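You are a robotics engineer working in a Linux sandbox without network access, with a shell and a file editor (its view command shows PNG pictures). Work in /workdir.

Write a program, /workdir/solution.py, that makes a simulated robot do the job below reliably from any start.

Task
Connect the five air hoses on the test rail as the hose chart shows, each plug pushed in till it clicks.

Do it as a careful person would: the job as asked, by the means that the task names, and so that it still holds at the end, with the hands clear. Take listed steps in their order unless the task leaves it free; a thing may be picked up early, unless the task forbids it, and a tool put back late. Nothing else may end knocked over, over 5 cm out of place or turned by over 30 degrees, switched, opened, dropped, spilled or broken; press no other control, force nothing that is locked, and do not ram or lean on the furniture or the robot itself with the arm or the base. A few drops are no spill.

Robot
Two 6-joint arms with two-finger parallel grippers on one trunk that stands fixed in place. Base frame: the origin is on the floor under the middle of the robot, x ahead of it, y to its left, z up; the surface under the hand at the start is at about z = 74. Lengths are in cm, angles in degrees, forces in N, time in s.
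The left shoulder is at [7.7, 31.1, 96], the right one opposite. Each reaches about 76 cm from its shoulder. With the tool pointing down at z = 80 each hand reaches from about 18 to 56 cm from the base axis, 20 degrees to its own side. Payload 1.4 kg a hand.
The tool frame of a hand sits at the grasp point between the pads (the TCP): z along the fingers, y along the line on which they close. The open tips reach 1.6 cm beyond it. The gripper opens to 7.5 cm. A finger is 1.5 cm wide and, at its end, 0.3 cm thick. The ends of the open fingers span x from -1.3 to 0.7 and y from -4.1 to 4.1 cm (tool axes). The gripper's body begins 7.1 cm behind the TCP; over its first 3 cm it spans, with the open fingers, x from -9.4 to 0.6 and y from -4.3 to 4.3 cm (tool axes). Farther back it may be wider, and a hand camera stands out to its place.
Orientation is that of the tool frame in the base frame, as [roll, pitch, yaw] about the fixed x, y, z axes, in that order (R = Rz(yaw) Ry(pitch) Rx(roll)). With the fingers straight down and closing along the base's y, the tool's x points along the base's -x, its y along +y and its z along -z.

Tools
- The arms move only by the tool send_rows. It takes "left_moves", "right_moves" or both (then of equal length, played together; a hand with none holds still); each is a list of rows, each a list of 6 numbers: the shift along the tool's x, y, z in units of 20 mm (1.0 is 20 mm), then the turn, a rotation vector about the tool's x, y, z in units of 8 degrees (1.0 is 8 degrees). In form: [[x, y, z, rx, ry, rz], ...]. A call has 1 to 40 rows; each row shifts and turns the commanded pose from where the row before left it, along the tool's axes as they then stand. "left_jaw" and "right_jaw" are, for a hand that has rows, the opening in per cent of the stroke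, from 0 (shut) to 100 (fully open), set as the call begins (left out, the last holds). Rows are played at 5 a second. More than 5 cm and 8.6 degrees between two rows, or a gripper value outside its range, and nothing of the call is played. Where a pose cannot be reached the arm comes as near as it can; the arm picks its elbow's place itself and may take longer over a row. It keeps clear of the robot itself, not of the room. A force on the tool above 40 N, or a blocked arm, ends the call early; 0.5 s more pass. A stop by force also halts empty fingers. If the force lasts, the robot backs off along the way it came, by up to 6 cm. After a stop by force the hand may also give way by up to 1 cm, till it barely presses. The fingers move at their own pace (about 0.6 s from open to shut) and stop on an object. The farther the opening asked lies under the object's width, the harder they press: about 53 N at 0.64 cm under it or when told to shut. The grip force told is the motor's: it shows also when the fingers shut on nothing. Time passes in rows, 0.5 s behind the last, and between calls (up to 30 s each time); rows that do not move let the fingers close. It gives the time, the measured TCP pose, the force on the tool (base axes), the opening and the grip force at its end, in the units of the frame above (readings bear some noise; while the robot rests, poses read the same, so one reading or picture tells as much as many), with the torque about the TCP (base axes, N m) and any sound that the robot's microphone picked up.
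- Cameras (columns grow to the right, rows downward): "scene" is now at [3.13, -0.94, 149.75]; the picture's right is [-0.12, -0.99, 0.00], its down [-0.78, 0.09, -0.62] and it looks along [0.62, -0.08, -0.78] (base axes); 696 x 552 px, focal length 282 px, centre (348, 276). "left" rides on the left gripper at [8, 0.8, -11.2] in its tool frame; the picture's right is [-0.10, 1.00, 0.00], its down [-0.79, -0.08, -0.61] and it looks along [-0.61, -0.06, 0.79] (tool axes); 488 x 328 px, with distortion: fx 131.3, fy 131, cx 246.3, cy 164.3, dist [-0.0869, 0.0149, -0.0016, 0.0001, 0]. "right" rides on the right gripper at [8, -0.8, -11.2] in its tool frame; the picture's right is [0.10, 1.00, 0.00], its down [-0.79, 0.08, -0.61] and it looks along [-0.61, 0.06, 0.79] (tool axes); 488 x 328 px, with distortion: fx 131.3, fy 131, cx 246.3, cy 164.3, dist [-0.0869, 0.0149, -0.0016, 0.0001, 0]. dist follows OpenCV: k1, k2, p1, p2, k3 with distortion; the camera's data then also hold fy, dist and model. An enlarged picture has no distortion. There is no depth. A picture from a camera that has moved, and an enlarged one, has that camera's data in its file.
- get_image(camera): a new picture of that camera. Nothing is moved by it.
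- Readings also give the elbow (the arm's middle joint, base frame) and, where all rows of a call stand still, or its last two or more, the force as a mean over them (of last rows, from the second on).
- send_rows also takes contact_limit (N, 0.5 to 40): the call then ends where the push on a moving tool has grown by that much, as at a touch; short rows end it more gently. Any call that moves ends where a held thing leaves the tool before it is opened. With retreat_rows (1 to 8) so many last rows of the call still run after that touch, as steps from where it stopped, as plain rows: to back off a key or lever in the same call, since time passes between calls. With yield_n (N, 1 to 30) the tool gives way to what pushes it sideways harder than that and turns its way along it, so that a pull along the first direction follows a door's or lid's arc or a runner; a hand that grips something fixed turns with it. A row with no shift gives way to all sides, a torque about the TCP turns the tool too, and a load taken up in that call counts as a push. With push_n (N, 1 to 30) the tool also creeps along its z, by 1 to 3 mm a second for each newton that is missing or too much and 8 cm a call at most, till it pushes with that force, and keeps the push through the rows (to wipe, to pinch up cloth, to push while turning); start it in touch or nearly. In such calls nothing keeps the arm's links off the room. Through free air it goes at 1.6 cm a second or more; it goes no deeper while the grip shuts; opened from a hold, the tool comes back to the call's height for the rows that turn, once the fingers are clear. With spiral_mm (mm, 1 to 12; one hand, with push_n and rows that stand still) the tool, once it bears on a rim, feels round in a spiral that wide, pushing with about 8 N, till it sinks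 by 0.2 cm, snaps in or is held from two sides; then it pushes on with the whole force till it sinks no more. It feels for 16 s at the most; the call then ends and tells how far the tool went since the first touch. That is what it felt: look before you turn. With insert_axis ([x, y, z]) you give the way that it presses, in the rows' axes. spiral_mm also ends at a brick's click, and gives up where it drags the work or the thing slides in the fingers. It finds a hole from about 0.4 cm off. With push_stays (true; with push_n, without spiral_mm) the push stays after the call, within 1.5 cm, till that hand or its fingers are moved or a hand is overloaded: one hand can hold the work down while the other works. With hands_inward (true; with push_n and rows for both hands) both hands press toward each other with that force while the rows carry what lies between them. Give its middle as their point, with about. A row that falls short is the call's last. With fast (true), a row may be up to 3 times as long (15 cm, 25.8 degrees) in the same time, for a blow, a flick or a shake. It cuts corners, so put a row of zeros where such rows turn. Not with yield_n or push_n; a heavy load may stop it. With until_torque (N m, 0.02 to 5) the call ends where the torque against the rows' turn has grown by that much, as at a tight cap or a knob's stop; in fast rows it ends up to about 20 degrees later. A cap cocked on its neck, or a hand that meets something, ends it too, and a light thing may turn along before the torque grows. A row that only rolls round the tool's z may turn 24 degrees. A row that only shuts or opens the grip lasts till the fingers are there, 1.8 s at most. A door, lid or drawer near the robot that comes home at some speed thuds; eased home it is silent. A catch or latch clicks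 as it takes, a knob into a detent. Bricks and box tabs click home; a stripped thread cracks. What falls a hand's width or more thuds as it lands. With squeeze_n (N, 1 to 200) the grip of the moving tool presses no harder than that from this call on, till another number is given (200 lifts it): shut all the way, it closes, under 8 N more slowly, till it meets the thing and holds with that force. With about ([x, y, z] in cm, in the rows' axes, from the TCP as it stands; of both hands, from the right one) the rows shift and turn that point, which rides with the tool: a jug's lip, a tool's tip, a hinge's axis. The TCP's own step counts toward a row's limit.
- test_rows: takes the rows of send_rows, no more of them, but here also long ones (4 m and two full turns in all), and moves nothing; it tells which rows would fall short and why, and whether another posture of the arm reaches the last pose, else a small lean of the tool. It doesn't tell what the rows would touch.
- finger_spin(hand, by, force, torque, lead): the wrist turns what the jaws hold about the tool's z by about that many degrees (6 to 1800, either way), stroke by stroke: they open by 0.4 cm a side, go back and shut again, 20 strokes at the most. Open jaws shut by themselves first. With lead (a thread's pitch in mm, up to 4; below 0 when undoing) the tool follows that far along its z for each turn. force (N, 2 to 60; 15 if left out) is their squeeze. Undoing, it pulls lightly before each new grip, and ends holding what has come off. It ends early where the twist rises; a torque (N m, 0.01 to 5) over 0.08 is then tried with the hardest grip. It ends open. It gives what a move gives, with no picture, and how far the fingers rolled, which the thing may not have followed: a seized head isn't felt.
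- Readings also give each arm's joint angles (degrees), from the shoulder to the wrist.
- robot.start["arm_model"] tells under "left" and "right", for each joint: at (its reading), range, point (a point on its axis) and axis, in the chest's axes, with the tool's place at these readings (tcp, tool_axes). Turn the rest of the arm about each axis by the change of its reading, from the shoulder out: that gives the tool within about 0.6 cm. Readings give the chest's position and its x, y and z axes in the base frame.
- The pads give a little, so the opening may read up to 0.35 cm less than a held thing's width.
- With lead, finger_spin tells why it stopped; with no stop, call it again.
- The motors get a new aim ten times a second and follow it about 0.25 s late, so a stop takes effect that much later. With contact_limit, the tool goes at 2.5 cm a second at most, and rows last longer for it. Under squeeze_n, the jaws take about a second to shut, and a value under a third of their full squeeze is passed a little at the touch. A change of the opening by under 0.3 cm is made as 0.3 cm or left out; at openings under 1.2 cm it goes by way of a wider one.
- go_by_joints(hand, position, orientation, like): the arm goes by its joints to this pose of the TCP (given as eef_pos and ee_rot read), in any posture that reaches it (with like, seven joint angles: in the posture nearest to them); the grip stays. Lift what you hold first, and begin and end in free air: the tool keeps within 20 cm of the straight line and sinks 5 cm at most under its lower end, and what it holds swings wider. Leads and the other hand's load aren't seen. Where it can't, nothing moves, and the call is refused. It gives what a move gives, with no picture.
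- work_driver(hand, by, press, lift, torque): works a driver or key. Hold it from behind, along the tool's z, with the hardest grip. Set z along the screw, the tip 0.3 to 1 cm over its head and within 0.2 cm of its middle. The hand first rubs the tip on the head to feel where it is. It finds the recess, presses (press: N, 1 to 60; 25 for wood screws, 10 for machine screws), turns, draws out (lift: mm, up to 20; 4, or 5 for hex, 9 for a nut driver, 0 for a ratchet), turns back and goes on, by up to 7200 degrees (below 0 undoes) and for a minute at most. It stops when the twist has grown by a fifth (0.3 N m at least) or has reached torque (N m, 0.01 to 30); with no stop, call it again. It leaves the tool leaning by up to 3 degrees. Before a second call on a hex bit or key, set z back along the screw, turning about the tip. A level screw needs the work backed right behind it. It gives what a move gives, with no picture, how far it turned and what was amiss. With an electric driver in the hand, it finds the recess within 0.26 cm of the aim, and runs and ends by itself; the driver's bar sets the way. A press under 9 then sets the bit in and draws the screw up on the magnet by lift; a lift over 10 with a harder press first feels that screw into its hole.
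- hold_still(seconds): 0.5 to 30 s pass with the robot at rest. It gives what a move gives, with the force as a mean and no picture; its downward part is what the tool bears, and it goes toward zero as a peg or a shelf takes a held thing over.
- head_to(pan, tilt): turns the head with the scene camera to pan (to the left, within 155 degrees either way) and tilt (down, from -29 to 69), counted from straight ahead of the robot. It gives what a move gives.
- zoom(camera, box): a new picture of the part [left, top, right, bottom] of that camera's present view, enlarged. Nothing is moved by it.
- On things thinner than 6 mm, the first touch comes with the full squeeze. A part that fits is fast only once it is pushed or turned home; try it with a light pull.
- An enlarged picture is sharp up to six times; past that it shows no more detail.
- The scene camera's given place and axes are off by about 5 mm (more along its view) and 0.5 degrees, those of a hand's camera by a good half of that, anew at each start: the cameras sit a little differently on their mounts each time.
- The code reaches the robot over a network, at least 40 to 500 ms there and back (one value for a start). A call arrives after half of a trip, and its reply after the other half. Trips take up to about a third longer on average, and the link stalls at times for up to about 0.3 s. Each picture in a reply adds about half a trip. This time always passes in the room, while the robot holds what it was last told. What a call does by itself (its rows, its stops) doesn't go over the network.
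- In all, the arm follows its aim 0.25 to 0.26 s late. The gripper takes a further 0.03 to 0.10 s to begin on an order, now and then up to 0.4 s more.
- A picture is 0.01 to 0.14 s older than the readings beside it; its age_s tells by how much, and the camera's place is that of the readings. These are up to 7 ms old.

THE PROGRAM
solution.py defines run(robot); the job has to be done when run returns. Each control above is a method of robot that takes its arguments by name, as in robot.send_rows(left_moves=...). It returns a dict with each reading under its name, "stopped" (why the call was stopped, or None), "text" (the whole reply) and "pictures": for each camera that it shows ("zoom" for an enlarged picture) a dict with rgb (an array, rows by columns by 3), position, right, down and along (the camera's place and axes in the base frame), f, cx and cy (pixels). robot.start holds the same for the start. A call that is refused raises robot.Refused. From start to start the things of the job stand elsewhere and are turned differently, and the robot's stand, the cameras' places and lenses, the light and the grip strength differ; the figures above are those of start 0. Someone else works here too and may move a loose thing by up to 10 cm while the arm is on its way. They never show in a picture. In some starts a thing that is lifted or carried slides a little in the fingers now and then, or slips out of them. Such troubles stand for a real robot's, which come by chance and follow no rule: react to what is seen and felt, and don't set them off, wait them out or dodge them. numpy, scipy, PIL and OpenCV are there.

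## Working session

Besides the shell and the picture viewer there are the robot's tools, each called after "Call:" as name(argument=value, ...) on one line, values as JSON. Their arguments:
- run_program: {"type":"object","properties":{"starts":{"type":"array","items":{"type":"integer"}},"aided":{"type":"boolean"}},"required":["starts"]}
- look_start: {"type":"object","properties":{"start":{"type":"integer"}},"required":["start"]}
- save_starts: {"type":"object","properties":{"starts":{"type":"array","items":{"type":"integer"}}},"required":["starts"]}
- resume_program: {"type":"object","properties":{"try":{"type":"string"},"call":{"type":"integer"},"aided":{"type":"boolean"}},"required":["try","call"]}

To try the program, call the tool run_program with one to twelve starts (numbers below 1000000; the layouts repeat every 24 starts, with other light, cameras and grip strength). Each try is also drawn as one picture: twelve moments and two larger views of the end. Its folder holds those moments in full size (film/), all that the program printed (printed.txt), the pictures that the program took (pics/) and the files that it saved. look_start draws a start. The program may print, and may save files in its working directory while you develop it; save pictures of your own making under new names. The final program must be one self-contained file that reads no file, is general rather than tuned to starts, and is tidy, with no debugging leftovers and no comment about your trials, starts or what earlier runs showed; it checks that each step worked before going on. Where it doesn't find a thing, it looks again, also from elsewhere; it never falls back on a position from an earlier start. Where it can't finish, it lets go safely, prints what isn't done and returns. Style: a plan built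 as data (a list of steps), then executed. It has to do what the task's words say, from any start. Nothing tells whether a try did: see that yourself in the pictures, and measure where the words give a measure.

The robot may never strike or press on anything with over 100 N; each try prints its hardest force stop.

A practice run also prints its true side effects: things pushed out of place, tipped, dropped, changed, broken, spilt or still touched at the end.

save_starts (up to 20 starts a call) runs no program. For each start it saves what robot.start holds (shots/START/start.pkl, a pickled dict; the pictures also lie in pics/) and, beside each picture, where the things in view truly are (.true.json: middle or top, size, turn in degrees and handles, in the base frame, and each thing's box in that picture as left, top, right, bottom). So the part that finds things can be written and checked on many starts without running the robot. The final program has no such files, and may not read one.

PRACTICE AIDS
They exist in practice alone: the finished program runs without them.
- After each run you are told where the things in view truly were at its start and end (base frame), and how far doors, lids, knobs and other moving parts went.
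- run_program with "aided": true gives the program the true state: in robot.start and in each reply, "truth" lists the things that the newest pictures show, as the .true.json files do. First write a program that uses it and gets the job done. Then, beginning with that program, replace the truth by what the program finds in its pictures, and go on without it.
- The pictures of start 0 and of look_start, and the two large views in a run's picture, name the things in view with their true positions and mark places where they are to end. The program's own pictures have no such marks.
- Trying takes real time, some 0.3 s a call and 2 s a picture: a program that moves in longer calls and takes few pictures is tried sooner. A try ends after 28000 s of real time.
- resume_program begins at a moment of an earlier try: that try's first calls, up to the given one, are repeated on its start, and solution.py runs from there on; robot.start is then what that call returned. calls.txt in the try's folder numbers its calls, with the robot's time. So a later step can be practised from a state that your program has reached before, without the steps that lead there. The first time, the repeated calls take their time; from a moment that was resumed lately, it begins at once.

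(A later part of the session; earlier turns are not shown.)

```bash
cd /workdir; cat dev/geo.py dev/rail.py
```

```text
import re
from collections import namedtuple
from contextlib import suppress
from itertools import product

import numpy as np
import cv2
from scipy.optimize import least_squares
from scipy.spatial.transform import Rotation

UP = np.array([0.0, 0.0, 1.0])


def unit(v):
    v = np.asarray(v, float)
    return v / np.linalg.norm(v, axis=-1, keepdims=True)


def turn(vector):
    """Rotation matrix of a rotation vector (radians)."""
    return cv2.Rodrigues(np.asarray(vector, float))[0]


def turn_of(matrix):
    """Rotation vector (radians) of a rotation matrix."""
    sine = 0.5 * np.array([matrix[2, 1] - matrix[1, 2], matrix[0, 2] - matrix[2, 0], matrix[1, 0] - matrix[0, 1]])
    size = np.linalg.norm(sine) + 1e-12
    return sine / size * np.arctan2(size, 0.5 * (np.trace(matrix) - 1.0))


def frame(rotation, position):
    pose = np.eye(4)
    pose[:3, :3], pose[:3, 3] = rotation, position
    return pose


def inverse(pose):
    return frame(pose[:3, :3].T, -pose[:3, :3].T @ pose[:3, 3])


def apply(pose, points):
    return np.asarray(points, float) @ pose[:3, :3].T + pose[:3, 3]


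def shifted(pose, shift):
    return frame(pose[:3, :3], pose[:3, 3] + shift)


def difference(goal, pose):
    """The shift and the turn (base axes) that take a pose to the goal."""
    return np.r_[goal[:3, 3] - pose[:3, 3], turn_of(goal[:3, :3] @ pose[:3, :3].T)]


def squared_up(matrix):
    u, _, v = np.linalg.svd(np.asarray(matrix, float))
    return u @ v


def wrap(degrees):
    return (degrees + 180.0) % 360.0 - 180.0


def level(heading):
    """Level unit vector with this heading (degrees)."""
    return np.array([np.cos(np.radians(heading)), np.sin(np.radians(heading)), 0.0])


def heading_of(vector):
    return float(np.degrees(np.arctan2(vector[1], vector[0])))


def axes_along(direction):
    """Axes with x along the direction and y level."""
    x = unit(direction)
    y = unit(np.cross(UP, x))
    return np.column_stack([x, y, np.cross(x, y)])


def tool_axes(heading, tilt, roll=0.0):
    """Fingers down, leaning by tilt towards the heading, then rolled about the heading."""
    ahead = level(heading)
    y = np.cross(UP, ahead)
    z = np.sin(np.radians(tilt)) * ahead - np.cos(np.radians(tilt)) * UP
    return turn(ahead * np.radians(roll)) @ np.column_stack([np.cross(y, z), y, z])


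class View:
    """A picture without distortion, with its camera's pose."""

    def __init__(self, picture):
        self.rgb = np.asarray(picture["rgb"], np.float32)
        self.pose = frame(squared_up(np.column_stack([picture["right"], picture["down"], picture["along"]])),
                          picture["position"])
        self.f = float(picture["f"])
        self.centre = np.array([picture["cx"], picture["cy"]], float)
        self.size = np.array(self.rgb.shape[1::-1])

    def project(self, points, pose=None):
        local = apply(inverse(self.pose if pose is None else pose), points)
        return self.centre - 0.5 + self.f * local[..., :2] / np.maximum(local[..., 2:], 0.1)

    def ray(self, pixels):
        xy = (np.asarray(pixels, float) + 0.5 - self.centre) / self.f
        return np.concatenate([xy, np.ones(xy.shape[:-1] + (1,))], -1) @ self.pose[:3, :3].T

    def at_height(self, pixels, z):
        ray = self.ray(pixels)
        return self.pose[:3, 3] + ray * (z - self.pose[2, 3]) / np.minimum(ray[..., 2:], -1e-3)

    def inside(self, pixels, margin=1):
        return np.all((pixels >= margin) & (pixels <= self.size - 1 - margin), axis=-1)

    def scale_at(self, point):
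        """Pixels per cm at a point."""
        return self.f / max(apply(inverse(self.pose), point)[2], 1.0)


def sample(image, pixels):
    """Bilinear samples of an image at an array of pixel places with two leading axes."""
    pixels = np.asarray(pixels, np.float32)
    return cv2.remap(image, pixels[..., 0], pixels[..., 1], cv2.INTER_LINEAR, borderMode=cv2.BORDER_REPLICATE)


def peak_of(scores):
    """Best score of a map and its place (column, row) to a fraction of a cell."""
    row, col = np.unravel_index(np.argmax(scores), scores.shape)
    place = np.array([col, row], float)
    for axis, (line, at) in enumerate(((scores[row], col), (scores[:, col], row))):
        if 0 < at < len(line) - 1:
            bend = line[at - 1] - 2 * line[at] + line[at + 1]
            place[axis] += 0.5 * (line[at - 1] - line[at + 1]) / min(bend, -1e-9)
    return float(scores[row, col]), place


PORTS = {"UP": 0.0, "DOWN": 4.2, "A": 10.0, "B": 14.2, "C": 18.4, "D": 22.6, "P": 26.8,
         "IN": 32.6, "OUT": 36.8, "AIR": 42.6}
PORT_U = np.array(list(PORTS.values()))
PORT_HEIGHT = 4.45
FACE_RES = 20
FACE_U = (-5.0, 47.6)
FACE_V = (-6.0, 6.0)


def blueness(rgb):
    return (rgb[..., 2] - 0.5 * (rgb[..., 0] + rgb[..., 1])) / (rgb.sum(-1) + 30.0)


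def ring_pattern(radius):
    """Blueness of a port's rings at these distances from its middle."""
    return np.interp(radius, [0.38, 0.5, 0.73, 0.83, 1.0, 1.12], [0.0, 1.0, 1.0, -0.8, -0.8, 0.0]).astype(np.float32)


class Rail:
    """The test rail. Its frame has its origin in the first port, x into the ports, y to the left, z up."""

    def __init__(self, pose):
        self.pose = pose
        self.patches = []

    @property
    def table_z(self):
        return self.pose[2, 3] - PORT_HEIGHT

    @property
    def heading(self):
        return heading_of(self.pose[:3, 0])

    def point(self, u, out=0.0, v=0.0):
        """The place u along the row of ports, out in front of the face and v above the ports."""
        u, out, v = np.broadcast_arrays(u, out, v)
        return apply(self.pose, np.stack([-out, -u, v], -1))

    def coordinates(self, points):
        """u, out and v of places."""
        local = apply(inverse(self.pose), points)
        return np.stack([-local[..., 1], -local[..., 0], local[..., 2]], -1)

    @staticmethod
    def posed(x):
        return Rail(frame(turn([0, 0, x[3]]), x[:3]))

    @classmethod
    def find(cls, view, table_z):
        """Looks for the row of ten rings in a wide view."""
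        middle = view.at_height(view.size / 2.0, table_z + PORT_HEIGHT)
        scale = view.scale_at(middle)
        squash = abs(unit(middle - view.pose[:3, 3])[0])
        half = np.ceil(1.5 * scale * np.array([1, squash])).astype(int)
        cols, rows = np.meshgrid(np.arange(-half[0], half[0] + 1), np.arange(-half[1], half[1] + 1))
        pattern = ring_pattern(np.hypot(cols, rows / squash) / scale)
        image = cv2.GaussianBlur(blueness(view.rgb), (0, 0), 0.7)
        match = cv2.matchTemplate(image, pattern, cv2.TM_CCOEFF_NORMED)
        rows, cols = np.nonzero((match == cv2.dilate(match, np.ones((9, 9)))) & (match > 0.5))
        best = np.argsort(-match[rows, cols])[:30]
        pixels = np.column_stack([cols[best], rows[best]]) + half
        places = view.at_height(pixels, table_z + PORT_HEIGHT)[:, :2]
        top = (0.0, None)
        for first in places:
            for second in places:
                span = np.linalg.norm(second - first)
                if span < 12 or (second - first)[1] > -0.7 * span:
                    continue
                for i, j in zip(*np.nonzero(np.abs(PORT_U[None] - PORT_U[:, None] - span) < 0.04 * span)):
                    row = first + np.outer((PORT_U - PORT_U[i]) / (PORT_U[j] - PORT_U[i]), second - first)
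                    gaps = np.linalg.norm(row[:, None] - places, axis=2)
                    score = np.clip(1.5 - gaps.min(1) / 0.5, 0, 1).sum()
                    if score > top[0]:
                        top = (score, row, gaps)
        if top[0] < 7.0:
            return None
        _, row, gaps = top
        seen = gaps.min(1) < 0.7
        guess = np.r_[row[0], table_z + PORT_HEIGHT, np.radians(heading_of(row[-1] - row[0]) + 90)]
        return cls.fitted(guess, [(view, u, pixels[k]) for u, k in zip(PORT_U[seen], gaps.argmin(1)[seen])])

    @classmethod
    def fitted(cls, guess, sightings):
        def misses(x):
            rail = cls.posed(x)
            return np.concatenate([view.project(rail.point(u)) - pixel for view, u, pixel in sightings])
        return cls.posed(least_squares(misses, guess, loss="soft_l1").x)

    def flatten(self, view, pose=None):
        """The face as the view shows it, seen square on, and where the view covers it."""
        u = np.arange(FACE_U[0] * FACE_RES, FACE_U[1] * FACE_RES) / FACE_RES
        v = -np.arange(FACE_V[0] * FACE_RES, FACE_V[1] * FACE_RES) / FACE_RES
        pixels = view.project(self.point(u[None], 0.0, v[:, None]), pose)
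        return sample(view.rgb, pixels), view.inside(pixels)

    @staticmethod
    def cell(u, v):
        return np.round([(u - FACE_U[0]) * FACE_RES, (FACE_V[1] - v) * FACE_RES]).astype(int)

    def open_ports(self, views):
        """The sightings of ports without a plug: the view, the place along the rail and the pixel."""
        half, reach = int(1.3 * FACE_RES), int(0.8 * FACE_RES)
        steps = np.arange(-half, half + 1) / FACE_RES
        pattern = ring_pattern(np.hypot(*np.meshgrid(steps, steps)))
        sightings = []
        for view in views:
            face, covered = self.flatten(view)
            for u in PORT_U:
                col, row = self.cell(u, 0.0)
                window = np.s_[row - half - reach:row + half + reach + 1, col - half - reach:col + half + reach + 1]
                if covered[window].all():
                    score, place = peak_of(cv2.matchTemplate(blueness(face[window]), pattern, cv2.TM_CCOEFF_NORMED))
                    du, dv = (place - reach) / FACE_RES
                    DEBUG.setdefault('ring', []).append((u, score))
                    if score > 0.7:
                        sightings.append((view, u, view.project(self.point(u + du, 0.0, -dv))))
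        return sightings

    def refined(self, views):
        """A closer fit to enlarged views, with the face's print kept as patches to steer by."""
        sightings = self.open_ports(views)
        if len({u for _, u, _ in sightings}) < 8:
            return None
        rail = self.fitted(np.r_[self.pose[:3, 3], np.radians(self.heading)], sightings)
        faces, covers = zip(*(rail.flatten(view) for view in views))
        covers = np.array(covers, np.float32)[..., None]
        rail.cut_patches((np.array(faces) * covers).sum(0) / np.maximum(covers.sum(0), 1.0))
        return rail

    @staticmethod
    def print_of(face):
        """Shading-free picture of what is printed on the face."""
        return cv2.GaussianBlur(np.log(face[..., 0] + face[..., 1] + 25.0), (0, 0), 1.0)

    def cut_patches(self, face):
        image = self.print_of(face)
        spots = [(u + du, dv, 0.6, 0.6) for u in PORT_U for du in (-0.65, 0.65) for dv in (-0.65, 0.65)]
        spots += [(u + du, 2.7, 0.85, 0.95) for u in PORT_U for du in (-1.1, 0.0, 1.1)]
        for first, last in ((-1.2, 5.4), (13.0, 23.8), (31.4, 38.0), (41.3, 43.9)):
            spots += [(u, -2.7, 0.8, 0.62) for u in np.linspace(first, last, int((last - first) / 1.0) + 1)]
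        for u, v, half_u, half_v in spots:
            (col, row), half = self.cell(u, v), (np.array([half_u, half_v]) * FACE_RES).astype(int)
            patch = image[row - half[1]:row + half[1] + 1, col - half[0]:col + half[0] + 1].copy()
            if patch.std() > 0.12:
                self.patches.append((np.array([col, row]), half, patch))

    def match_maps(self, view, pose, reach):
        face, covered = self.flatten(view, pose)
        pad = int(reach * FACE_RES)
        image = np.pad(self.print_of(face), pad, mode="edge")
        maps = []
        for cell, half, patch in self.patches:
            (left, top), (right, bottom) = cell - half, cell + half + 1
            if covered[top:bottom, left:right].all():
                window = image[top:bottom + 2 * pad, left:right + 2 * pad]
                maps.append((cell, cv2.matchTemplate(window, patch, cv2.TM_CCOEFF_NORMED)))
        return maps, pad

    def locate_camera(self, view, guess, reach):
        """The true pose of a camera that sees the face, from a guess that is off by up to reach (cm) there.

        Returns the pose and the number of patches that agree with it, or None.
        """
        pose = guess
        maps, pad = self.match_maps(view, pose, reach)
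        if len(maps) < 6:
            return None
        votes = sum(cv2.dilate(np.clip(scores - 0.55, 0, None) ** 2, np.ones((5, 5))) for _, scores in maps)
        du, dv = (peak_of(cv2.GaussianBlur(votes, (0, 0), 2.0))[1] - pad) / FACE_RES
        pose = shifted(pose, self.point(0.0) - self.point(du, 0.0, -dv))
        for window, least in ((0.5, 0.78), (0.3, 0.82), (0.15, 0.85)):
            maps, pad = self.match_maps(view, pose, window)
            places, pixels = [], []
            for cell, scores in maps:
                score, place = peak_of(scores)
                if score > least and np.abs(place - pad).max() < pad:
                    u, v = np.array([cell, cell + place - pad]).T / FACE_RES
                    both = self.point(FACE_U[0] + u, 0.0, FACE_V[1] - v)
                    places.append(both[0])
                    pixels.append(view.project(both[1], pose))
            if len(places) < 6:
                return None
            places, pixels = np.array(places), np.array(pixels)
            pivot, start = places.mean(0), pose
            scale = view.scale_at(pivot)

            def moved(x):
                rotation = turn(x[3:])
                return frame(rotation, pivot - rotation @ pivot + x[:3]) @ start

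            def misses(x):
                trial = moved(x)
                seen = (view.project(places, trial) - pixels) / (0.025 * scale)
                return np.r_[seen.ravel(), turn_of(trial[:3, :3] @ guess[:3, :3].T) / np.radians(3.0)]

            fit = least_squares(misses, np.zeros(6), loss="cauchy", f_scale=1.5)
            pose = moved(fit.x)
        agreeing = int((np.linalg.norm(fit.fun[:-3].reshape(-1, 2), axis=1) < 3.0).sum())
        return (pose, agreeing) if agreeing >= 6 else None
```

```bash
cd /workdir; cat dev/plug.py dev/layout.py
```

```text
PLUG_LENGTH = 4.3
BODY_RADIUS, HOSE_RADIUS = 0.85, 0.3
BODY_MIDDLE, BODY_END = 1.3, 2.3
HEX_END, HEX_APOTHEM = 3.1, 0.74
DEBUG = {}
WK, WS = 5.0, 0.7
BODY_PROFILE = ((0.0, 0.48), (0.4, BODY_RADIUS), (BODY_END, BODY_RADIUS))
HUES = {"red": (0.62, 0.2, 0.18), "yellow": (0.48, 0.4, 0.12), "green": (0.22, 0.5, 0.28),
        "blue": (0.17, 0.29, 0.54), "white": (0.333, 0.333, 0.333), "brass": (0.46, 0.345, 0.195)}

Outline = namedtuple("Outline", "points pixels normals crease front flank")


def ring(along, radius, angles):
    """Points round a plug, in its own frame."""
    return np.column_stack([np.full(len(angles), along - BODY_MIDDLE), radius * np.cos(angles), radius * np.sin(angles)])


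class Plug:
    """Where a plug is: the middle of its rear end and the direction of its pin."""

    def __init__(self, rear, axis):
        self.rear, self.axis = np.asarray(rear, float), unit(axis)

    def at(self, along):
        return self.rear + np.multiply.outer(along, self.axis)

    @property
    def middle(self):
        return self.at(BODY_MIDDLE)

    @property
    def tip(self):
        return self.at(PLUG_LENGTH)

    @property
    def heading(self):
        return heading_of(self.axis)

    @property
    def pose(self):
        return frame(axes_along(self.axis), self.middle)

    def carried(self, pose):
        return Plug(apply(pose, self.rear), pose[:3, :3] @ self.axis)

    def eased(self):
        """The plug as far as the hand should follow its slope: not a slight one, and hardly one that points up."""
        slope = np.interp(self.axis[2], [-0.4, -0.04, 0.08, 0.2], [-0.4, 0.0, 0.0, 0.08])
        return self.nudged([0.0, 0.0, 0.0, 0.0, slope - self.axis[2]])

    def nudged(self, change):
        """The plug shifted along, to the side and up, and swung to the side and up."""
        axis = unit(self.pose[:3, :3] @ np.r_[1.0, change[3:]])
        return Plug(apply(self.pose, change[:3]) - BODY_MIDDLE * axis, axis)

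    def outline(self, view, tool=None):
        """The coloured body's outline and its shoulder's crease. Of a plug in a tool, only the rear that its fingers leave free."""
        def pixels_of(points):
            return view.project(apply(self.pose, points))

        rings = np.vstack([ring(*step, np.linspace(0, 2 * np.pi, 90, endpoint=False)) for step in BODY_PROFILE])
        hull = cv2.convexHull(pixels_of(rings).astype(np.float32), returnPoints=False)[:, 0]
        hull = rings[np.r_[hull, hull[0]]]
        run = np.r_[0.0, np.cumsum(np.linalg.norm(np.diff(pixels_of(hull), axis=0), axis=1))]
        outer = np.column_stack([np.interp(np.linspace(0, run[-1], 64, endpoint=False), run, column) for column in hull.T])
        eye = apply(inverse(self.pose), view.pose[:3, 3])
        angles = np.arctan2(eye[2], eye[1]) + np.linspace(-0.8, 0.8, 13)
        points = np.vstack([outer, ring(*BODY_PROFILE[1], angles)])
        tangents = np.vstack([np.roll(outer, 1, 0) - np.roll(outer, -1, 0), ring(BODY_MIDDLE, 0.1, angles + np.pi / 2)])
        pixels = pixels_of(points)
        normals = unit(pixels_of(points + 0.1 * tangents) - pixels)[:, ::-1] * [1, -1]
        normals *= np.sign(((pixels - pixels[:64].mean(0)) * normals).sum(1, keepdims=True))
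        crease, front = np.arange(len(points)) >= 64, points[:, 0] > BODY_END - BODY_MIDDLE - 0.01
        flank = pixels_of(points * [0.0, 0.95, 1.0] - [0.1, 0.0, 0.0])
        shown = np.full(len(points), True)
        if tool is not None:
            shown = ~front & ((np.abs(points[:, 1]) < 0.72) | (apply(inverse(tool) @ self.pose, points)[:, 0] > 0.55))
        return Outline(*(part[shown] for part in (points, pixels, normals, crease, front, flank)))


def tones(rgb):
    """Hue (the shares of red, green and blue) and a weighted brightness of each pixel."""
    total = rgb.sum(-1, keepdims=True) + 18.0
    return np.concatenate([(rgb + 6.0) / total, 0.22 * np.log(total)], -1).astype(np.float32)


def edge_scores(tone, outline, colour, gap, shifts, carried=0.0):
    """How much the outline's points, shifted by these pixels, look like the plug's edge.

    The rear is known by its colour. The flank's sheen hides that, so the front is where the flank's own tone ends.
    """
    pixels = outline.pixels + shifts
    inner, outer = sample(tone, pixels - gap * outline.normals), sample(tone, pixels + gap * outline.normals)
    flank = sample(tone, outline.flank + carried * shifts + 0 * pixels)
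    off_in, off_out = (np.linalg.norm(side[..., :3] - HUES[colour], axis=-1) for side in (inner, outer))
    step = np.maximum(off_out - off_in, 0)
    step = np.where(outline.crease, 1.5 * np.linalg.norm(inner - outer, axis=-1), step)
    if colour == "white":
        lighter = inner[..., 3] - outer[..., 3]
        shading = np.abs(inner - sample(tone, pixels - 2.5 * gap * outline.normals))[..., 3]
        step = step + WK * np.maximum(np.maximum(lighter, -0.5 * lighter) - WS * shading, 0)
    ended = 2.0 * np.maximum(np.linalg.norm(outer - flank, axis=-1) - 1.5 * np.linalg.norm(inner - flank, axis=-1), 0)
    coloured = np.exp(-(off_in / (0.08 if colour == "white" else 0.25)) ** 2)
    return np.where(outline.front, ended / (0.12 + ended), coloured * step / (0.12 + step))


def fit_plug(view, colour, guess, reach, doubts, tool=None):
    """Fits a plug to its outline, from a guess that is off by up to reach (cm) across the view.

    doubts tell how far the guess may be off along, to the side and up (cm), and swung to the side and up (degrees).
    Returns the plug and the share of its outline that was seen.
    """
    tone = tones(cv2.GaussianBlur(view.rgb, (0, 0), 0.9))
    scale = view.scale_at(guess.middle)
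    doubts = np.r_[doubts[:3], np.radians(doubts[3:])]

    def refined(change):
        for window in (0.24, 0.16, 0.1, 0.07):
            outline = guess.nudged(change).outline(view, tool)
            points, pixels, normals = outline[:3]
            offsets = np.linspace(-window, window, 29)[:, None]
            scores = edge_scores(tone, outline, colour, max(0.035 * scale, 1.3), scale * offsets[..., None] * normals)
            peak = offsets[np.argmax(scores * (1 - 0.2 * (offsets / window) ** 2), 0), 0]
            weights = scores ** 4 * (np.abs(offsets - peak) < 0.06) + 1e-12
            edges = pixels + scale * normals * np.average(offsets + 0 * weights, 0, weights)[:, None]
            trust = np.clip(scores.max(0) / 0.25, 0, 1)

            def misses(x):
                return ((view.project(apply(guess.nudged(x).pose, points)) - edges) * normals).sum(1) / scale

            slopes = np.column_stack([(misses(change + step) - misses(change)) / 1e-3 for step in 1e-3 * np.eye(5)])
            for _ in range(4):
                miss = misses(change)
                weighted = slopes.T * trust ** 2 / ((0.2 * window + 0.02) ** 2 + miss ** 2)
                change = change - np.linalg.solve(weighted @ slopes + np.diag(doubts ** -2.0),
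                                                  weighted @ miss + change / doubts ** 2)
        seen = float(np.mean((np.abs(misses(change)) < 0.045) & (trust > 0.6)))
        return seen - 0.005 * np.sum((change / doubts) ** 2), seen, change

    steps = np.arange(-reach, reach + 0.01, 0.06)
    shifts = np.stack(np.meshgrid(steps[np.abs(steps) < 2.5 * doubts[1]], steps), -1).reshape(-1, 2)
    scores = edge_scores(tone, guess.outline(view, tool), colour, 0.1 * scale, scale * shifts[:, None], 1.0).mean(1)
    starts = [np.zeros(5)]
    for _ in range(3):
        shift = shifts[np.argmax(scores)]
        scores[np.linalg.norm(shifts - shift, axis=1) < 0.25] = 0.0
        starts.append(np.r_[guess.pose[:3, :3].T @ view.pose[:3, :2] @ shift, 0.0, 0.0])
    _, seen, change = max(map(refined, starts), key=lambda fit: fit[0])
    return guess.nudged(change), seen


def aim_plug(view, plug, doubt, rolls):
    """Finds where a held plug points, by the front of its body and the brass hexagon's corners beyond it.

    doubt (degrees) is how far it may have swung. rolls sums up, from picture to picture, how the hexagon may be turned.
    """
    tone = tones(cv2.GaussianBlur(view.rgb, (0, 0), 0.8))
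    scale, shoulder = view.scale_at(plug.middle), BODY_PROFILE[1][0]
    eye = apply(inverse(plug.pose), view.pose[:3, 3])
    angles = np.arctan2(eye[2], eye[1]) + np.linspace(-0.8, 0.8, 33)
    steps = np.radians(np.arange(-7.5, 7.6, 0.3))
    swings = np.stack(np.meshgrid(steps[10:-10], steps), -1).reshape(-1, 1, 2)

    def edge(along, radii):
        """A ring round the plug at each swing: its pixels, its normals and the tones inside and outside of it."""
        pixels, centre = view.project(apply(plug.pose, ring(along, radii, angles))), view.project(plug.at(along))
        normals = unit(np.gradient(pixels, axis=0))[:, ::-1] * [1, -1]
        normals *= np.sign(((pixels - centre) * normals).sum(1, keepdims=True))
        slopes = (view.project(plug.at(along) + 0.01 * plug.pose[:3, 1:3].T) - centre) / 0.01
        pixels = pixels + (along - shoulder) * swings @ slopes
        return pixels, normals, *(sample(tone, pixels + way * 0.028 * scale * normals) for way in (-1, 1))

    def contrast(one, other):
        step = np.linalg.norm(one - other, axis=-1)
        return step / (0.08 + step)

    front, outward, inner, outer = edge(BODY_END, BODY_RADIUS)
    body = (contrast(inner, outer) - 0.5 * contrast(inner, edge(BODY_MIDDLE + 0.2, BODY_RADIUS)[2])).mean(1)
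    body -= 0.01 * ((swings[:, 0] / np.radians(doubt)) ** 2).sum(1)
    scores = []
    for roll in np.linspace(0.0, np.pi / 3, len(rolls), endpoint=False):
        pixels, _, inner, outer = edge(HEX_END, HEX_APOTHEM / np.cos((angles - roll) % (np.pi / 3) - np.pi / 6))
        beyond = np.clip(((pixels - front) * outward).sum(-1) / (0.05 * scale), 0, 1)
        brassy = np.clip(0.6 + (inner[..., 0] - inner[..., 2]) / 0.12, 0, 1)
        scores.append(body + (beyond * (brassy * contrast(inner, outer) - 0.15)).mean(1))
    rolls[:] = 0.7 * rolls + np.max(scores, 1)
    axis = unit(plug.pose[:3, :3] @ np.r_[1.0, swings[np.argmax(scores[np.argmax(rolls)]), 0]])
    DEBUG.update(score=scores[np.argmax(rolls)].max(), roll=np.argmax(rolls) * 60 / len(rolls), own=np.argmax(np.max(scores, 1)) * 60 / len(rolls))
    return Plug(plug.at(shoulder) - shoulder * axis, axis)


MAP_RES = 8.0
MAP_CORNER = np.array([20.0, -64.0])
MAP_SIZE = np.array([72.0, 128.0])
CHART_HEIGHT = 32.0
RAIL_BOXES = [((-3.9, 46.9), (-6.6, 0.3), -3.6), ((-2.4, 45.1), (-6.4, 0.0), 4.4), ((-0.8, 44.9), (-5.6, -0.7), 8.4),
              ((0.8, 3.4), (-4.4, -1.8), 10.7), ((33.4, 36.0), (-4.4, -1.8), 10.7), ((40.2, 45.0), (-5.0, -1.4), 10.7)]


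def disc(diameter):
    size = int(diameter) | 1
    return cv2.getStructuringElement(cv2.MORPH_ELLIPSE, (size, size))


def distances(mask):
    """How far (cm) each cell of the map is from the nearest marked one."""
    return cv2.distanceTransform((~mask).astype(np.uint8), cv2.DIST_L2, 5) / MAP_RES


def likeness(rgb, colour):
    """How much each pixel of a white-balanced picture has this colour, from 0 to 1."""
    hue = (rgb + 0.02) / (rgb.sum(-1, keepdims=True) + 0.06) - 1 / 3
    wanted = np.array(HUES[colour], np.float32) - 1 / 3
    along = hue @ wanted / (wanted @ wanted)
    across = np.linalg.norm(hue - along[..., None] * wanted, axis=-1) / np.linalg.norm(wanted)
    return (np.clip(along, 0, 1) * np.exp(-(across / (0.1 + 0.2 * np.abs(along))) ** 2)).astype(np.float32)


class Layout:
    """The table as seen from above: where each colour lies, and how high the things are that must not be hit."""

    def __init__(self, views, rail, filled):
        self.views, self.rail, self.eye = views, rail, views[0].pose[:3, 3]
        self.z = rail.table_z + BODY_RADIUS
        cols, rows = np.meshgrid(*(np.arange(int(size * MAP_RES)) for size in MAP_SIZE))
        self.places = self.place(np.stack([cols, rows], -1))
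        total, cover = 0.0, 0.0
        for view in views:
            pixels = view.project(self.places)
            inside = view.inside(pixels)[..., None]
            total, cover = total + inside * sample(view.rgb, pixels), cover + inside
        rgb = total / np.maximum(cover, 1)
        near = (cover[..., 0] > 0) & (np.abs(self.places[..., 0] - 38) < 8) & (np.abs(self.places[..., 1]) < 45)
        self.balance = np.median(rgb[near], axis=0)
        self.rgb = cv2.GaussianBlur((rgb / self.balance).astype(np.float32), (0, 0), 0.7)
        hidden = self.behind(RAIL_BOXES[:3] + RAIL_BOXES[5:])
        chart = self.find_chart(hidden)
        self.shares = {colour: likeness(self.rgb, colour) * ~chart for colour in HUES if colour != "white"}
        self.shares["blue"] *= ~self.behind([((-2.4, 45.1), (0.0, 0.1), 2.0)])
        ground = cv2.medianBlur(np.clip(100 * self.rgb.min(-1), 0, 255).astype(np.uint8), int(6 * MAP_RES) | 1) / 100.0
        self.to_edge = distances((ground < 0.42) & ~hidden)
        self.shares["white"] = self.whiteness(ground) * ~(hidden | chart) * (self.to_edge > 1.5)
        heights = np.where(chart, CHART_HEIGHT, 0.0)
        u, out, _ = np.moveaxis(rail.coordinates(self.places), -1, 0)
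        plugged = [((PORTS[port] - 0.9, PORTS[port] + 0.9), (0.0, 3.3), 0.9) for port in filled]
        for (first, last), (back, front), top in RAIL_BOXES + plugged:
            box = (u > first) & (u < last) & (out > back) & (out < front)
            heights[box] = np.maximum(heights[box], PORT_HEIGHT + top)
        self.plugged = [self.seen_at(rail.point(PORTS[port], 3.1 - BODY_MIDDLE), self.z) for port in filled]
        self.levels = np.unique(heights)[1:]
        self.gaps = [distances(heights >= top) for top in self.levels]

    def place(self, cells):
        xy = MAP_CORNER + np.asarray(cells) / MAP_RES
        return np.concatenate([xy, np.full(xy.shape[:-1] + (1,), self.z)], -1)

    @staticmethod
    def cell(points):
        return (np.asarray(points)[..., :2] - MAP_CORNER) * MAP_RES

    def seen_at(self, points, z):
        """Where the camera's rays through these points pass this height."""
        rays = points - self.eye
        return self.eye + rays * (z - self.eye[2]) / rays[..., 2:]

    def behind(self, boxes):
        """The cells that these parts of the rail hide from the camera."""
        mask = np.zeros(self.places.shape[:2], np.uint8)
        for along, depth, top in boxes:
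            corners = self.rail.point(*np.meshgrid(along, depth, (-PORT_HEIGHT, top))).reshape(-1, 3)
            corners = self.cell(self.seen_at(corners, self.z))
            cv2.fillConvexPoly(mask, cv2.convexHull(np.round(corners).astype(np.int32)), 1)
        return cv2.dilate(mask, disc(0.6 * MAP_RES)) > 0

    def find_chart(self, hidden):
        """The cells covered by the chart, the one large bright sheet behind the rail."""
        beyond = self.rail.coordinates(self.places)[..., 1] < -6.0
        bright = ((self.rgb.min(-1) > 1.0) & (self.rgb.mean(-1) > 1.15) & beyond & ~hidden).astype(np.uint8)
        solid = cv2.morphologyEx(bright, cv2.MORPH_OPEN, disc(1.1 * MAP_RES))
        solid = cv2.morphologyEx(solid, cv2.MORPH_CLOSE, disc(1.5 * MAP_RES))
        _, labels, stats, _ = cv2.connectedComponentsWithStats(solid)
        mask = np.zeros_like(solid)
        if len(stats) > 1:
            largest = labels == 1 + np.argmax(stats[1:, cv2.CC_STAT_AREA])
            cv2.fillConvexPoly(mask, cv2.convexHull(cv2.findNonZero(largest.astype(np.uint8))), 1)
        return cv2.dilate(mask, disc(1.2 * MAP_RES)) > 0

    def whiteness(self, ground):
        light = self.rgb.min(-1)
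        grey = np.exp(-((self.rgb.max(-1) - light) / (0.3 * light + 0.01)) ** 2)
        return (np.clip((light / np.maximum(ground, 0.55) - 1.12) / 0.3, 0, 1) * grey).astype(np.float32)

    def read(self, image, points):
        cells = self.cell(points)
        return sample(image, cells.reshape(-1, *cells.shape[-2:])).reshape(cells.shape[:-1])

    def clearance(self, centres, radii):
        """The least gap between these balls and the rail or the chart."""
        above = centres[..., 2] - self.rail.table_z
        gaps = [np.hypot(self.read(gap, centres), np.maximum(above - top, 0)) for gap, top in zip(self.gaps, self.levels)]
        return (np.min(gaps, 0) - radii).min(-1)

    def to_others(self, colour):
        """How far each cell is from the hoses of other colours."""
        others = np.max([share for name, share in self.shares.items() if name not in (colour, "brass")], 0)
        return distances(cv2.morphologyEx((others > 0.5).astype(np.uint8), cv2.MORPH_OPEN, disc(3)) > 0)

    def plugs(self, colour):
        """The plugs of this colour that lie on the table, the plainest first."""
        share = self.shares[colour]
        bulk = cv2.filter2D(share, -1, disc(1.4 * MAP_RES) / disc(1.4 * MAP_RES).sum())
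        rows, cols = np.nonzero((bulk > 0.62) & (self.places[..., 0] < 84))
        if len(rows) == 0:
            return []
        best = np.argsort(-bulk[rows, cols])[:3000:2]
        middles, headings = np.column_stack([cols, rows])[best], np.radians(np.arange(0, 360, 7.5))
        ahead = np.column_stack([np.cos(headings), np.sin(headings)])

        def mean(image, alongs, sides):
            return np.mean([sample(image, middles[:, None] + MAP_RES * (along * ahead + side * ahead[:, ::-1] * [-1, 1]))
                            for along in alongs for side in sides], 0)

        brass = cv2.dilate(self.shares["brass"], disc(3))
        body = mean(share, (-0.5, 0.0, 0.5), (-0.55, 0.55)) - 0.5 * mean(share, (-0.5, 0.5), (-1.5, 1.5))
        hose = mean(cv2.dilate(share, disc(3)), (-2.2, -2.8, -3.4), (0.0,)) - mean(share, (-2.2, -2.8), (-1.0, 1.0))
        pin = mean(brass, (1.7, 2.2, 2.6), (0.0,)) - 0.5 * mean(brass, (2.6,), (-1.1, 1.1)) - mean(share, (2.2, 3.6), (0.0,))
        scores, found = body + 0.5 * hose + 0.6 * pin, []
        for place in self.plugged:
            scores[np.linalg.norm(middles - self.cell(place), axis=1) < 1.4 * MAP_RES] = 0.0
        while len(found) < 2 and scores.max() > 1.3:
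            spot, way = np.unravel_index(np.argmax(scores), scores.shape)
            axis = np.r_[ahead[way], 0.0]
            found.append(Plug(self.place(middles[spot]) - BODY_MIDDLE * axis, axis))
            scores[np.linalg.norm(middles - middles[spot], axis=1) < 1.6 * MAP_RES] = 0.0
        return found

    def hose(self, colour):
        """Places along the bare hose, a centimetre apart, each with the hose's heading there."""
        share = self.shares[colour]
        smooth = cv2.GaussianBlur(share, (0, 0), 0.4 * MAP_RES)
        xx, xy, yy = (cv2.Sobel(smooth, -1, dx, dy) * (0.4 * MAP_RES) ** 2 / 4 for dx, dy in ((2, 0), (1, 1), (0, 2)))
        spread = np.hypot(xx - yy, 2 * xy)
        ridge = spread - np.abs(xx + yy + spread)
        bulky = cv2.dilate((smooth > 0.75).astype(np.uint8), disc(2.4 * MAP_RES)) > 0
        _, labels, stats, _ = cv2.connectedComponentsWithStats((smooth > 0.2).astype(np.uint8))
        long = np.hypot(*stats[:, 2:4].T)[labels] > 5.0 * MAP_RES
        rows, cols = np.nonzero((ridge > 0.17) & (share > 0.5) & long & ~bulky & (self.places[..., 0] < 84))
        order = np.argsort(-ridge[rows, cols])
        taken, spots = np.zeros(share.shape, np.uint8), []
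        for row, col in zip(rows[order], cols[order]):
            if not taken[row, col]:
                cv2.circle(taken, (int(col), int(row)), int(MAP_RES), 1, -1)
                place = self.seen_at(self.places[row, col], self.rail.table_z + HOSE_RADIUS)
                spots.append((place, 0.5 * np.degrees(np.arctan2(2 * xy[row, col], xx[row, col] - yy[row, col]))))
        return spots
```

```bash
cd /workdir; cat dev/arm.py dev/hand.py
```

```text
STIFFNESS = np.array([80.0, 80.0, 80.0, 12.0, 12.0, 12.0])
STICTION = np.radians([0.4, 0.65, 0.55, 0.45, 0.5, 0.45]) * [1, 1, -1, 1, 1, 1]
STILL = [0.0] * 6


class Trouble(Exception):
    """Something did not work as it should."""


class Stopped(Trouble):
    """A move ended early."""


class Link:
    """The connection to the robot, with its latest readings and the number of clicks it has heard."""

    def __init__(self, robot):
        self.robot, self.reply, self.clicks = robot, robot.start, 0

    def call(self, name, **arguments):
        try:
            self.reply = getattr(self.robot, name)(**arguments)
        except self.robot.Refused as refusal:
            raise Trouble(f"the robot refused: {refusal}") from refusal
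        self.clicks += bool(re.search("heard:.*(snap|click)", self.reply["text"]))
        return self.reply

    def picture(self, camera):
        return View(self.robot.get_image(camera=camera)["pictures"][camera])

    def zoom(self, camera, box):
        return View(self.robot.zoom(camera=camera, box=[int(round(edge)) for edge in box])["pictures"]["zoom"])


class Arm:
    """One arm. It tracks its command, and learns how far its readings are from where it truly is."""

    def __init__(self, link, name):
        self.link, self.name = link, name
        self.side = 1.0 if name == "left" else -1.0
        start = link.robot.start
        model = start["arm_model"][name]
        chest = frame(np.transpose(start["chest axes"]), start["chest position"])
        self.real = np.linalg.norm(model["axis"], axis=1) > 0.5
        self.home = np.radians(model["at"])[self.real]
        self.limits = np.radians(np.array(model["range"]) + [3.0, -3.0])[self.real].T
        self.pivots = apply(chest, np.array(model["point"])[self.real])
        self.axes = unit(np.array(model["axis"])[self.real]) @ chest[:3, :3].T
        self.tool = chest @ frame(squared_up(np.transpose(model["tool_axes"])), model["tcp"])
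        self.aim = self.reading
        self.bias, self.sag = np.zeros(9), np.zeros(6)
        self.doubt = np.diag(np.r_[np.radians([0.7, 0.9, 0.9, 2.0, 2.0, 2.0]), 0.4, 0.6, 0.6] ** 2)

    def read(self, key):
        return self.link.reply[f"{self.name}_{key}"]

    @property
    def reading(self):
        return frame(Rotation.from_euler("xyz", self.read("ee_rot"), degrees=True).as_matrix(), self.read("eef_pos"))

    @property
    def joints(self):
        return self.solve(self.reading, np.radians(self.read("joint angles"))[self.real])[0]

    def chain(self, joints):
        """The tool's pose, the joints' places and the Jacobian at these joint angles."""
        rotation, shift = np.eye(3), np.zeros(3)
        pivots, axes = np.empty((6, 3)), np.empty((6, 3))
        for i, angle in enumerate(joints - self.home):
            pivots[i], axes[i] = rotation @ self.pivots[i] + shift, rotation @ self.axes[i]
            rotation = rotation @ turn(self.axes[i] * angle)
            shift = pivots[i] - rotation @ self.pivots[i]
        pose = frame(rotation, shift) @ self.tool
        return pose, pivots, np.vstack([np.cross(axes, pose[:3, 3] - pivots).T, axes.T])

    def solve(self, pose, joints=None):
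        """Joint angles for a pose of the tool, and by how much (cm) they miss it."""
        joints = self.home if joints is None else joints
        weights = np.array([1.0, 1.0, 1.0, 20.0, 20.0, 20.0])
        for _ in range(30):
            now, _, jacobian = self.chain(joints)
            miss, jacobian = weights * difference(pose, now), weights[:, None] * jacobian
            step = np.linalg.solve(jacobian.T @ jacobian + np.eye(6), jacobian.T @ miss)
            moved = np.clip(joints + step * min(1.0, 0.5 / (np.abs(step).max() + 1e-9)), *self.limits)
            if np.abs(moved - joints).max() < 2e-5:
                break
            joints = moved
        return joints, float(np.linalg.norm(miss))

    def true_pose(self, joints=None):
        joints = self.joints if joints is None else joints
        return shifted(self.chain(joints + self.bias[:6])[0], self.bias[6:])

    def joints_for(self, pose, seed=None):
        """The joint readings at which the tool truly has this pose, and the miss."""
        seed = self.joints if seed is None else seed
        joints, miss = self.solve(shifted(pose, -self.bias[6:]), seed + self.bias[:6])
        return joints - self.bias[:6], miss

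    def learn(self, pose):
        """Takes in that the tool truly has this pose now."""
        joints = self.joints
        self.doubt += np.diag(np.r_[np.full(6, np.radians(0.15)), np.full(3, 0.1)] ** 2)
        slopes = np.hstack([self.chain(joints + self.bias[:6])[2], np.eye(6, 3)])
        noise = np.diag([0.02, 0.02, 0.02, 0.002, 0.002, 0.002]) ** 2
        gain = self.doubt @ slopes.T @ np.linalg.inv(slopes @ self.doubt @ slopes.T + noise)
        for _ in range(2):
            self.bias += gain @ difference(pose, self.true_pose(joints))
        self.doubt -= gain @ slopes @ self.doubt

    def play(self, aims, pace=2.5, jaw=None, rest=0, **options):
        """Commands the tool through these poses, by pace (cm) a row at most."""
        rows = []
        for aim in aims:
            step = difference(aim, self.aim)
            spin = self.aim[:3, :3].T @ step[3:]
            count = int(max(np.linalg.norm(step[:3]) / pace, np.degrees(np.linalg.norm(spin)) / min(3 * pace, 8.0))) + 1
            for i in range(count):
                axes = self.aim[:3, :3] @ turn(spin * i / count)
                rows.append((np.r_[axes.T @ step[:3] / 2.0, np.degrees(spin) / 8.0] / count).tolist())
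            self.aim = aim
        rows += [STILL] * rest
        if jaw is not None:
            options[self.name + "_jaw"] = jaw
        for first in range(0, len(rows), 40):
            reply = self.link.call("send_rows", **{self.name + "_moves": rows[first:first + 40]}, **options)
            if reply["stopped"]:
                self.aim = self.reading
                raise Stopped(f"the {self.name} arm stopped: {reply['stopped']}")

    def play_joints(self, path, **options):
        self.play([self.chain(joints + self.sag)[0] for joints in path], **options)

    def path_through(self, *poses):
        """The joint angles for a row of true poses of the tool."""
        path = [self.joints]
        for pose in poses:
            path.append(self.joints_for(pose, path[-1])[0])
        return path[1:]

    def move(self, *poses, **options):
        self.play_joints(self.path_through(*poses), **options)

    @staticmethod
    def shaken(joints):
        """A dying shake about these angles, which leaves no joint stuck short of its command."""
        return [joints + STICTION * size * (-1) ** i for i, size in enumerate(np.linspace(2.0, 0.7, 8)) for _ in range(3)] + [joints]


GRIP_TILT = 40.0
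NEUTRAL = np.radians([0.0, 30.0, 100.0, 30.0, 90.0, 0.0])
GRIP_ALONG, GRIP_ABOVE = 0.65, 0.75
PLUG_WIDTH, HOSE_WIDTH = (1.3, 1.8), (0.2, 1.8)
STROKE = 7.5
FINGERTIP, SEEN_TIP = np.array([0.5, 0.0, 1.6]), np.array([0.65, 3.93, 1.28])
FINGER_EDGE = np.array([[-0.45, 0.0, 1.6], [-3.55, 0.0, -1.67]])
HAND_BALLS = np.array([[-0.4, 0.0, 0.2, 1.6], [-1.6, 0.0, -2.0, 2.7], [-3.2, 0.0, -4.8, 3.8], [-4.4, 0.0, -9.0, 5.2],
                       [-4.4, 0.0, -14.0, 4.8], [-4.4, 0.0, -19.0, 4.8], [3.5, 0.0, -11.8, 2.6], [8.7, 0.0, -12.0, 2.9]])


def fingertip_in(view, tip):
    """The pixel at which the dark finger ends, whose tip should be at about this place."""
    scale = view.scale_at(tip)
    across, along = np.meshgrid(np.arange(-1.6, 1.6, 0.02), np.arange(-1.3, 3.0, 0.02))
    down = unit(view.project(tip + [-0.1, 0.0, 0.0]) - view.project(tip))
    pixels = view.project(tip) + scale * (along[..., None] * down + across[..., None] * down[::-1] * [1, -1])
    light = cv2.GaussianBlur(sample(view.rgb, pixels).max(-1), (0, 0), 1.5)
    dark = light < 0.5 * (np.percentile(light[-40:], 25) + np.median(light[:60]))
    dark = cv2.morphologyEx(dark.astype(np.uint8), cv2.MORPH_OPEN, disc(7))
    _, labels, stats, _ = cv2.connectedComponentsWithStats(dark)
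    if len(stats) < 2:
        return np.zeros(2)
    finger = labels == 1 + np.argmax(stats[1:, cv2.CC_STAT_AREA])
    return pixels[finger & (along < along[finger].min() + 0.15)].mean(0)


class Hand(Arm):
    """An arm with its gripper, its camera and the plug it holds (in the tool's frame)."""

    def __init__(self, link, name):
        super().__init__(link, name)
        self.camera = link.picture(name)
        self.camera.pose = inverse(self.reading) @ self.camera.pose
        self.held, self.rolls, self.trail, self.way_out = None, None, [], []
        self.mount_shift, self.calibrated = np.zeros(3), False

    def look(self, point, magnification):
        """An enlarged view about a point of the tool's frame, with its camera's pose in that frame."""
        half = self.camera.size / (2.0 * magnification)
        middle = np.clip(self.camera.project(point), half, self.camera.size - half)
        view = self.link.zoom(self.name, np.r_[middle - half, middle + half])
        view.pose = shifted(inverse(self.reading) @ view.pose, self.mount_shift)
        return view

    def see_fingers(self):
        """Corrects the camera's place by the open fingertips. Tells whether it saw them plainly."""
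        tips = SEEN_TIP * [[1, 1, 1], [1, -1, 1]]
        view = self.look(tips.mean(0), 3.5)
        pixels = np.array([fingertip_in(view, tip) for tip in tips])
        fit = least_squares(lambda shift: (view.project(tips - shift) - pixels).ravel(), np.zeros(3))
        plain = np.abs(fit.fun).max() < 0.08 * view.scale_at(tips[0]) and np.linalg.norm(fit.x) < 2.2
        self.mount_shift += plain * fit.x
        return plain

    def see_plug(self, colour, guess, reach, doubts):
        """Measures a lying plug, from a guess in the base frame."""
        tool = self.true_pose()
        view = self.look(apply(inverse(tool), guess.middle), 6.0 if reach < 1.0 else 4.5)
        view.pose = tool @ view.pose
        plug, seen = fit_plug(view, colour, guess, reach, doubts)
        if seen < 0.5:
            raise Trouble("the plug is not where it was")
        return plug

    def see_hose(self, colour, points, place):
        """How far these points of a hose are seen from where they should be. place is the part that matters."""
        tool = self.true_pose()
        view = self.look(apply(inverse(tool), place), 2.0)
        view.pose = tool @ view.pose
        scale = view.scale_at(place)
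        ground = cv2.medianBlur(view.rgb.astype(np.uint8), int(6.0 * scale) | 1)
        rgb = (cv2.GaussianBlur(view.rgb, (0, 0), 1.0) + 4.0) / (ground + np.float32(4.0))
        share = np.clip((rgb.min(-1) - 1.06) / 0.2, 0, 1) if colour == "white" else likeness(rgb, colour)
        steps = np.arange(-4.4, 4.5, 0.2)
        shifts = np.array(list(product(steps, steps, (-0.8, -0.4, 0.0, 0.4, 0.8))))
        pixels = view.project(points[np.linalg.norm(points - place, axis=1) < 11.0] + shifts[:, None])
        scores = (sample(cv2.GaussianBlur(share, (0, 0), 0.12 * scale), pixels) * view.inside(pixels)).mean(1)
        best = np.argmax(scores - shifts ** 2 @ [0.006, 0.006, 0.08])
        DEBUG.update(hose=scores[best])
        if scores[best] < 0.3:
            raise Trouble("the hose is not where it was")
        return shifts[best]

    def see_held(self, colour, reach, swing):
        """Measures how the plug sits in the fingers, where it may have slid by reach (cm) and swung by so many degrees."""
        upright = frame(tool_axes(0.0, GRIP_TILT), np.zeros(3))
        view = self.look(self.held.middle, 6.0)
        view.pose = upright @ view.pose
        plug = self.held.carried(upright)
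        plug.rear[1] -= plug.at(BODY_MIDDLE)[1]
        for _ in range(3):
            shoulder, seen = fit_plug(view, colour, plug, reach, [0.6 * reach, 0.13, 0.6 * reach, 0.1, 0.1], upright)
            plug = aim_plug(view, shoulder, swing, self.rolls)
            if np.linalg.norm(plug.axis - shoulder.axis) < np.radians(3.0):
                break
        if seen < 0.4:
            raise Trouble("the plug is not seen in the fingers")
        self.held = plug.carried(inverse(upright))

    def holds_well(self):
        """Whether the plug sits so that it can be pushed home with the fingers clear of the rail."""
        tool = self.pose_with_tip(frame(np.eye(3), [PLUG_LENGTH, 0.0, 0.0]))
        along, _, above = tool[:3, 3]
        tilt = np.degrees(np.arccos(-tool[2, 2]))
        return apply(tool, FINGER_EDGE)[:, 0].max() < 3.0 and along > -0.3 and above < 1.5 and tilt < GRIP_TILT + 13.0

    def see_rail(self, rail, point, magnification):
        """Corrects what the arm knows of its true pose by the print on the rail. Tells whether it saw the print."""
        tool = self.true_pose()
        view = self.look(apply(inverse(tool), point), magnification)
        found = rail.locate_camera(view, tool @ view.pose, 1.8 if self.calibrated else 2.8)
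        if found is not None:
            self.learn(found[0] @ inverse(view.pose))
        return found is not None

    def balls(self, joints):
        """Centres and radii of balls that cover the gripper, the camera and the forearm."""
        pose, pivots, _ = self.chain(joints + self.bias[:6])
        forearm = [pivots[3] + share * (pivots[2] - pivots[3]) for share in (0.0, 0.3, 0.6, 1.0)]
        return np.vstack([apply(pose, HAND_BALLS[:, :3]), forearm]) + self.bias[6:], np.r_[HAND_BALLS[:, 3], [6.0] * 4]

    def reaches(self, pose, seed=NEUTRAL):
        """The joint angles for a true pose, or None where it is beyond the arm or near its limits."""
        joints, miss = self.joints_for(pose, seed)
        spare = np.degrees(np.minimum(joints - self.limits[0], self.limits[1] - joints))
        return joints if miss < 0.05 and (spare > [1.0, 1.0, 1.0, 1.0, 7.0, 1.0]).all() and joints[2] > np.radians(26.0) else None

    def strain(self, places, heading, tilt=GRIP_TILT):
        """How awkward it is to work at these places with this heading: 0 is easy, 2 is about the limit."""
        wrist = places - (24.0 * np.sin(np.radians(tilt)) - 4.4 * np.cos(np.radians(tilt))) * level(heading) - self.pivots[0]
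        twist = wrap(heading - np.degrees(np.arctan2(wrist[..., 1], wrist[..., 0])))
        return ((np.hypot(wrist[..., 0], wrist[..., 1]) - 34.0) / 14.0) ** 2 + (twist / 80.0) ** 2

    def route(self, start, goal):
        count = int(np.degrees(np.abs(goal - start).max()) / 7.0) + 1
        return [start + (goal - start) * (i + 1) / count for i in range(count)]

    def travel(self, joints, **options):
        """Goes far, by turning each joint evenly."""
        self.sag = np.zeros(6)
        self.play_joints(self.route(self.joints, joints), **options)

    def carry(self, path, **options):
        """Carries what the hand holds through these joint angles, and keeps them in mind as the way back."""
        self.trail += path
        self.play_joints(path, **options)

    def carry_back(self):
        """Goes back the way it has carried, to where it took hold."""
        self.play_joints(self.trail[self.nearest(self.trail)::-1], pace=1.5)

    def nearest(self, path):
        """The index of the joint angles on a path that the arm is nearest to."""
        return int(np.argmin(np.linalg.norm(np.array(path) - self.joints, axis=1)))

    def settle(self, pose, share):
        """Comes to rest at a true pose, and makes up for this share of the sag that is left from now on."""
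        joints = self.joints_for(pose)[0]
        self.play_joints(self.shaken(joints))
        self.sag += share * np.clip(joints - self.joints, -0.03, 0.03)

    def hover(self, pose, height):
        """Comes straight down to this height above a pose, and makes up for the sag from now on."""
        path = self.path_through(shifted(pose, (height + 1.5) * UP), shifted(pose, height * UP))
        self.play_joints(path, pace=1.5)
        self.sag += 0.8 * np.clip(path[-1] - self.joints, -0.04, 0.04)

    def set_down(self, pose, press, tolerance):
        """Lowers the open fingers gently to a pose on the table, and once more where they come to stand off it."""
        aim = shifted(pose, -press * UP)
        for _ in range(3):
            self.move(shifted(aim, (press + 0.8) * UP), pace=0.8)
            with suppress(Stopped):
                self.move(aim, pace=0.3)
            miss = difference(pose, self.true_pose())[:3]
            DEBUG.setdefault('miss', []).append(miss)
            if np.linalg.norm(miss[:2]) < tolerance and miss[2] > -0.8:
                return
            aim = shifted(aim, 0.9 * miss * [1, 1, 0])

    def close_on(self, widths):
        with suppress(Stopped):
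            self.open_to(0.0)
        if self.link.reply["stopped"]:
            self.open_to(0.0)
        if not widths[0] < self.read("opening") < widths[1]:
            raise Trouble("the fingers did not close on it")
        self.trail = [self.joints]

    def open_to(self, opening):
        self.play([], jaw=100.0 * opening / STROKE, rest=4)

    def let_go(self, opening):
        self.held, self.trail = None, []
        self.open_to(opening)

    def pose_with_tip(self, goal):
        """The pose of the tool at which the held plug's tip has this pose."""
        side = unit(np.cross(np.cross(self.held.axis, [0.0, 1.0, 0.0]), self.held.axis))
        return goal @ inverse(frame(np.column_stack([self.held.axis, side, np.cross(self.held.axis, side)]), self.held.tip))

    def rock_in(self, pose, direction, force, angle):
        """Pushes the held plug with this force while it rocks about its tip in a dying spiral."""
        joints = self.joints_for(pose)[0]
        tip = apply(pose, self.held.tip)
        wrench = np.r_[direction, np.cross(tip - pose[:3, 3], direction)]
        lead = self.chain(joints)[2].T @ wrench / 100.0 / STIFFNESS
        path = [joints + share * force * lead for share in (1 / 3, 2 / 3, 1.0)]
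        ramp = path[::-1] + [joints]
        for i, size in enumerate(np.radians(np.linspace(angle, 1.0, 24))):
            rock = turn(size * axes_along(direction)[:, 1:] @ [np.cos(i * np.pi / 4), np.sin(i * np.pi / 4)])
            path.append(self.joints_for(frame(rock, tip - rock @ tip) @ pose, joints)[0] + force * lead)
        self.play_joints(path + ramp, pace=4.5)
```

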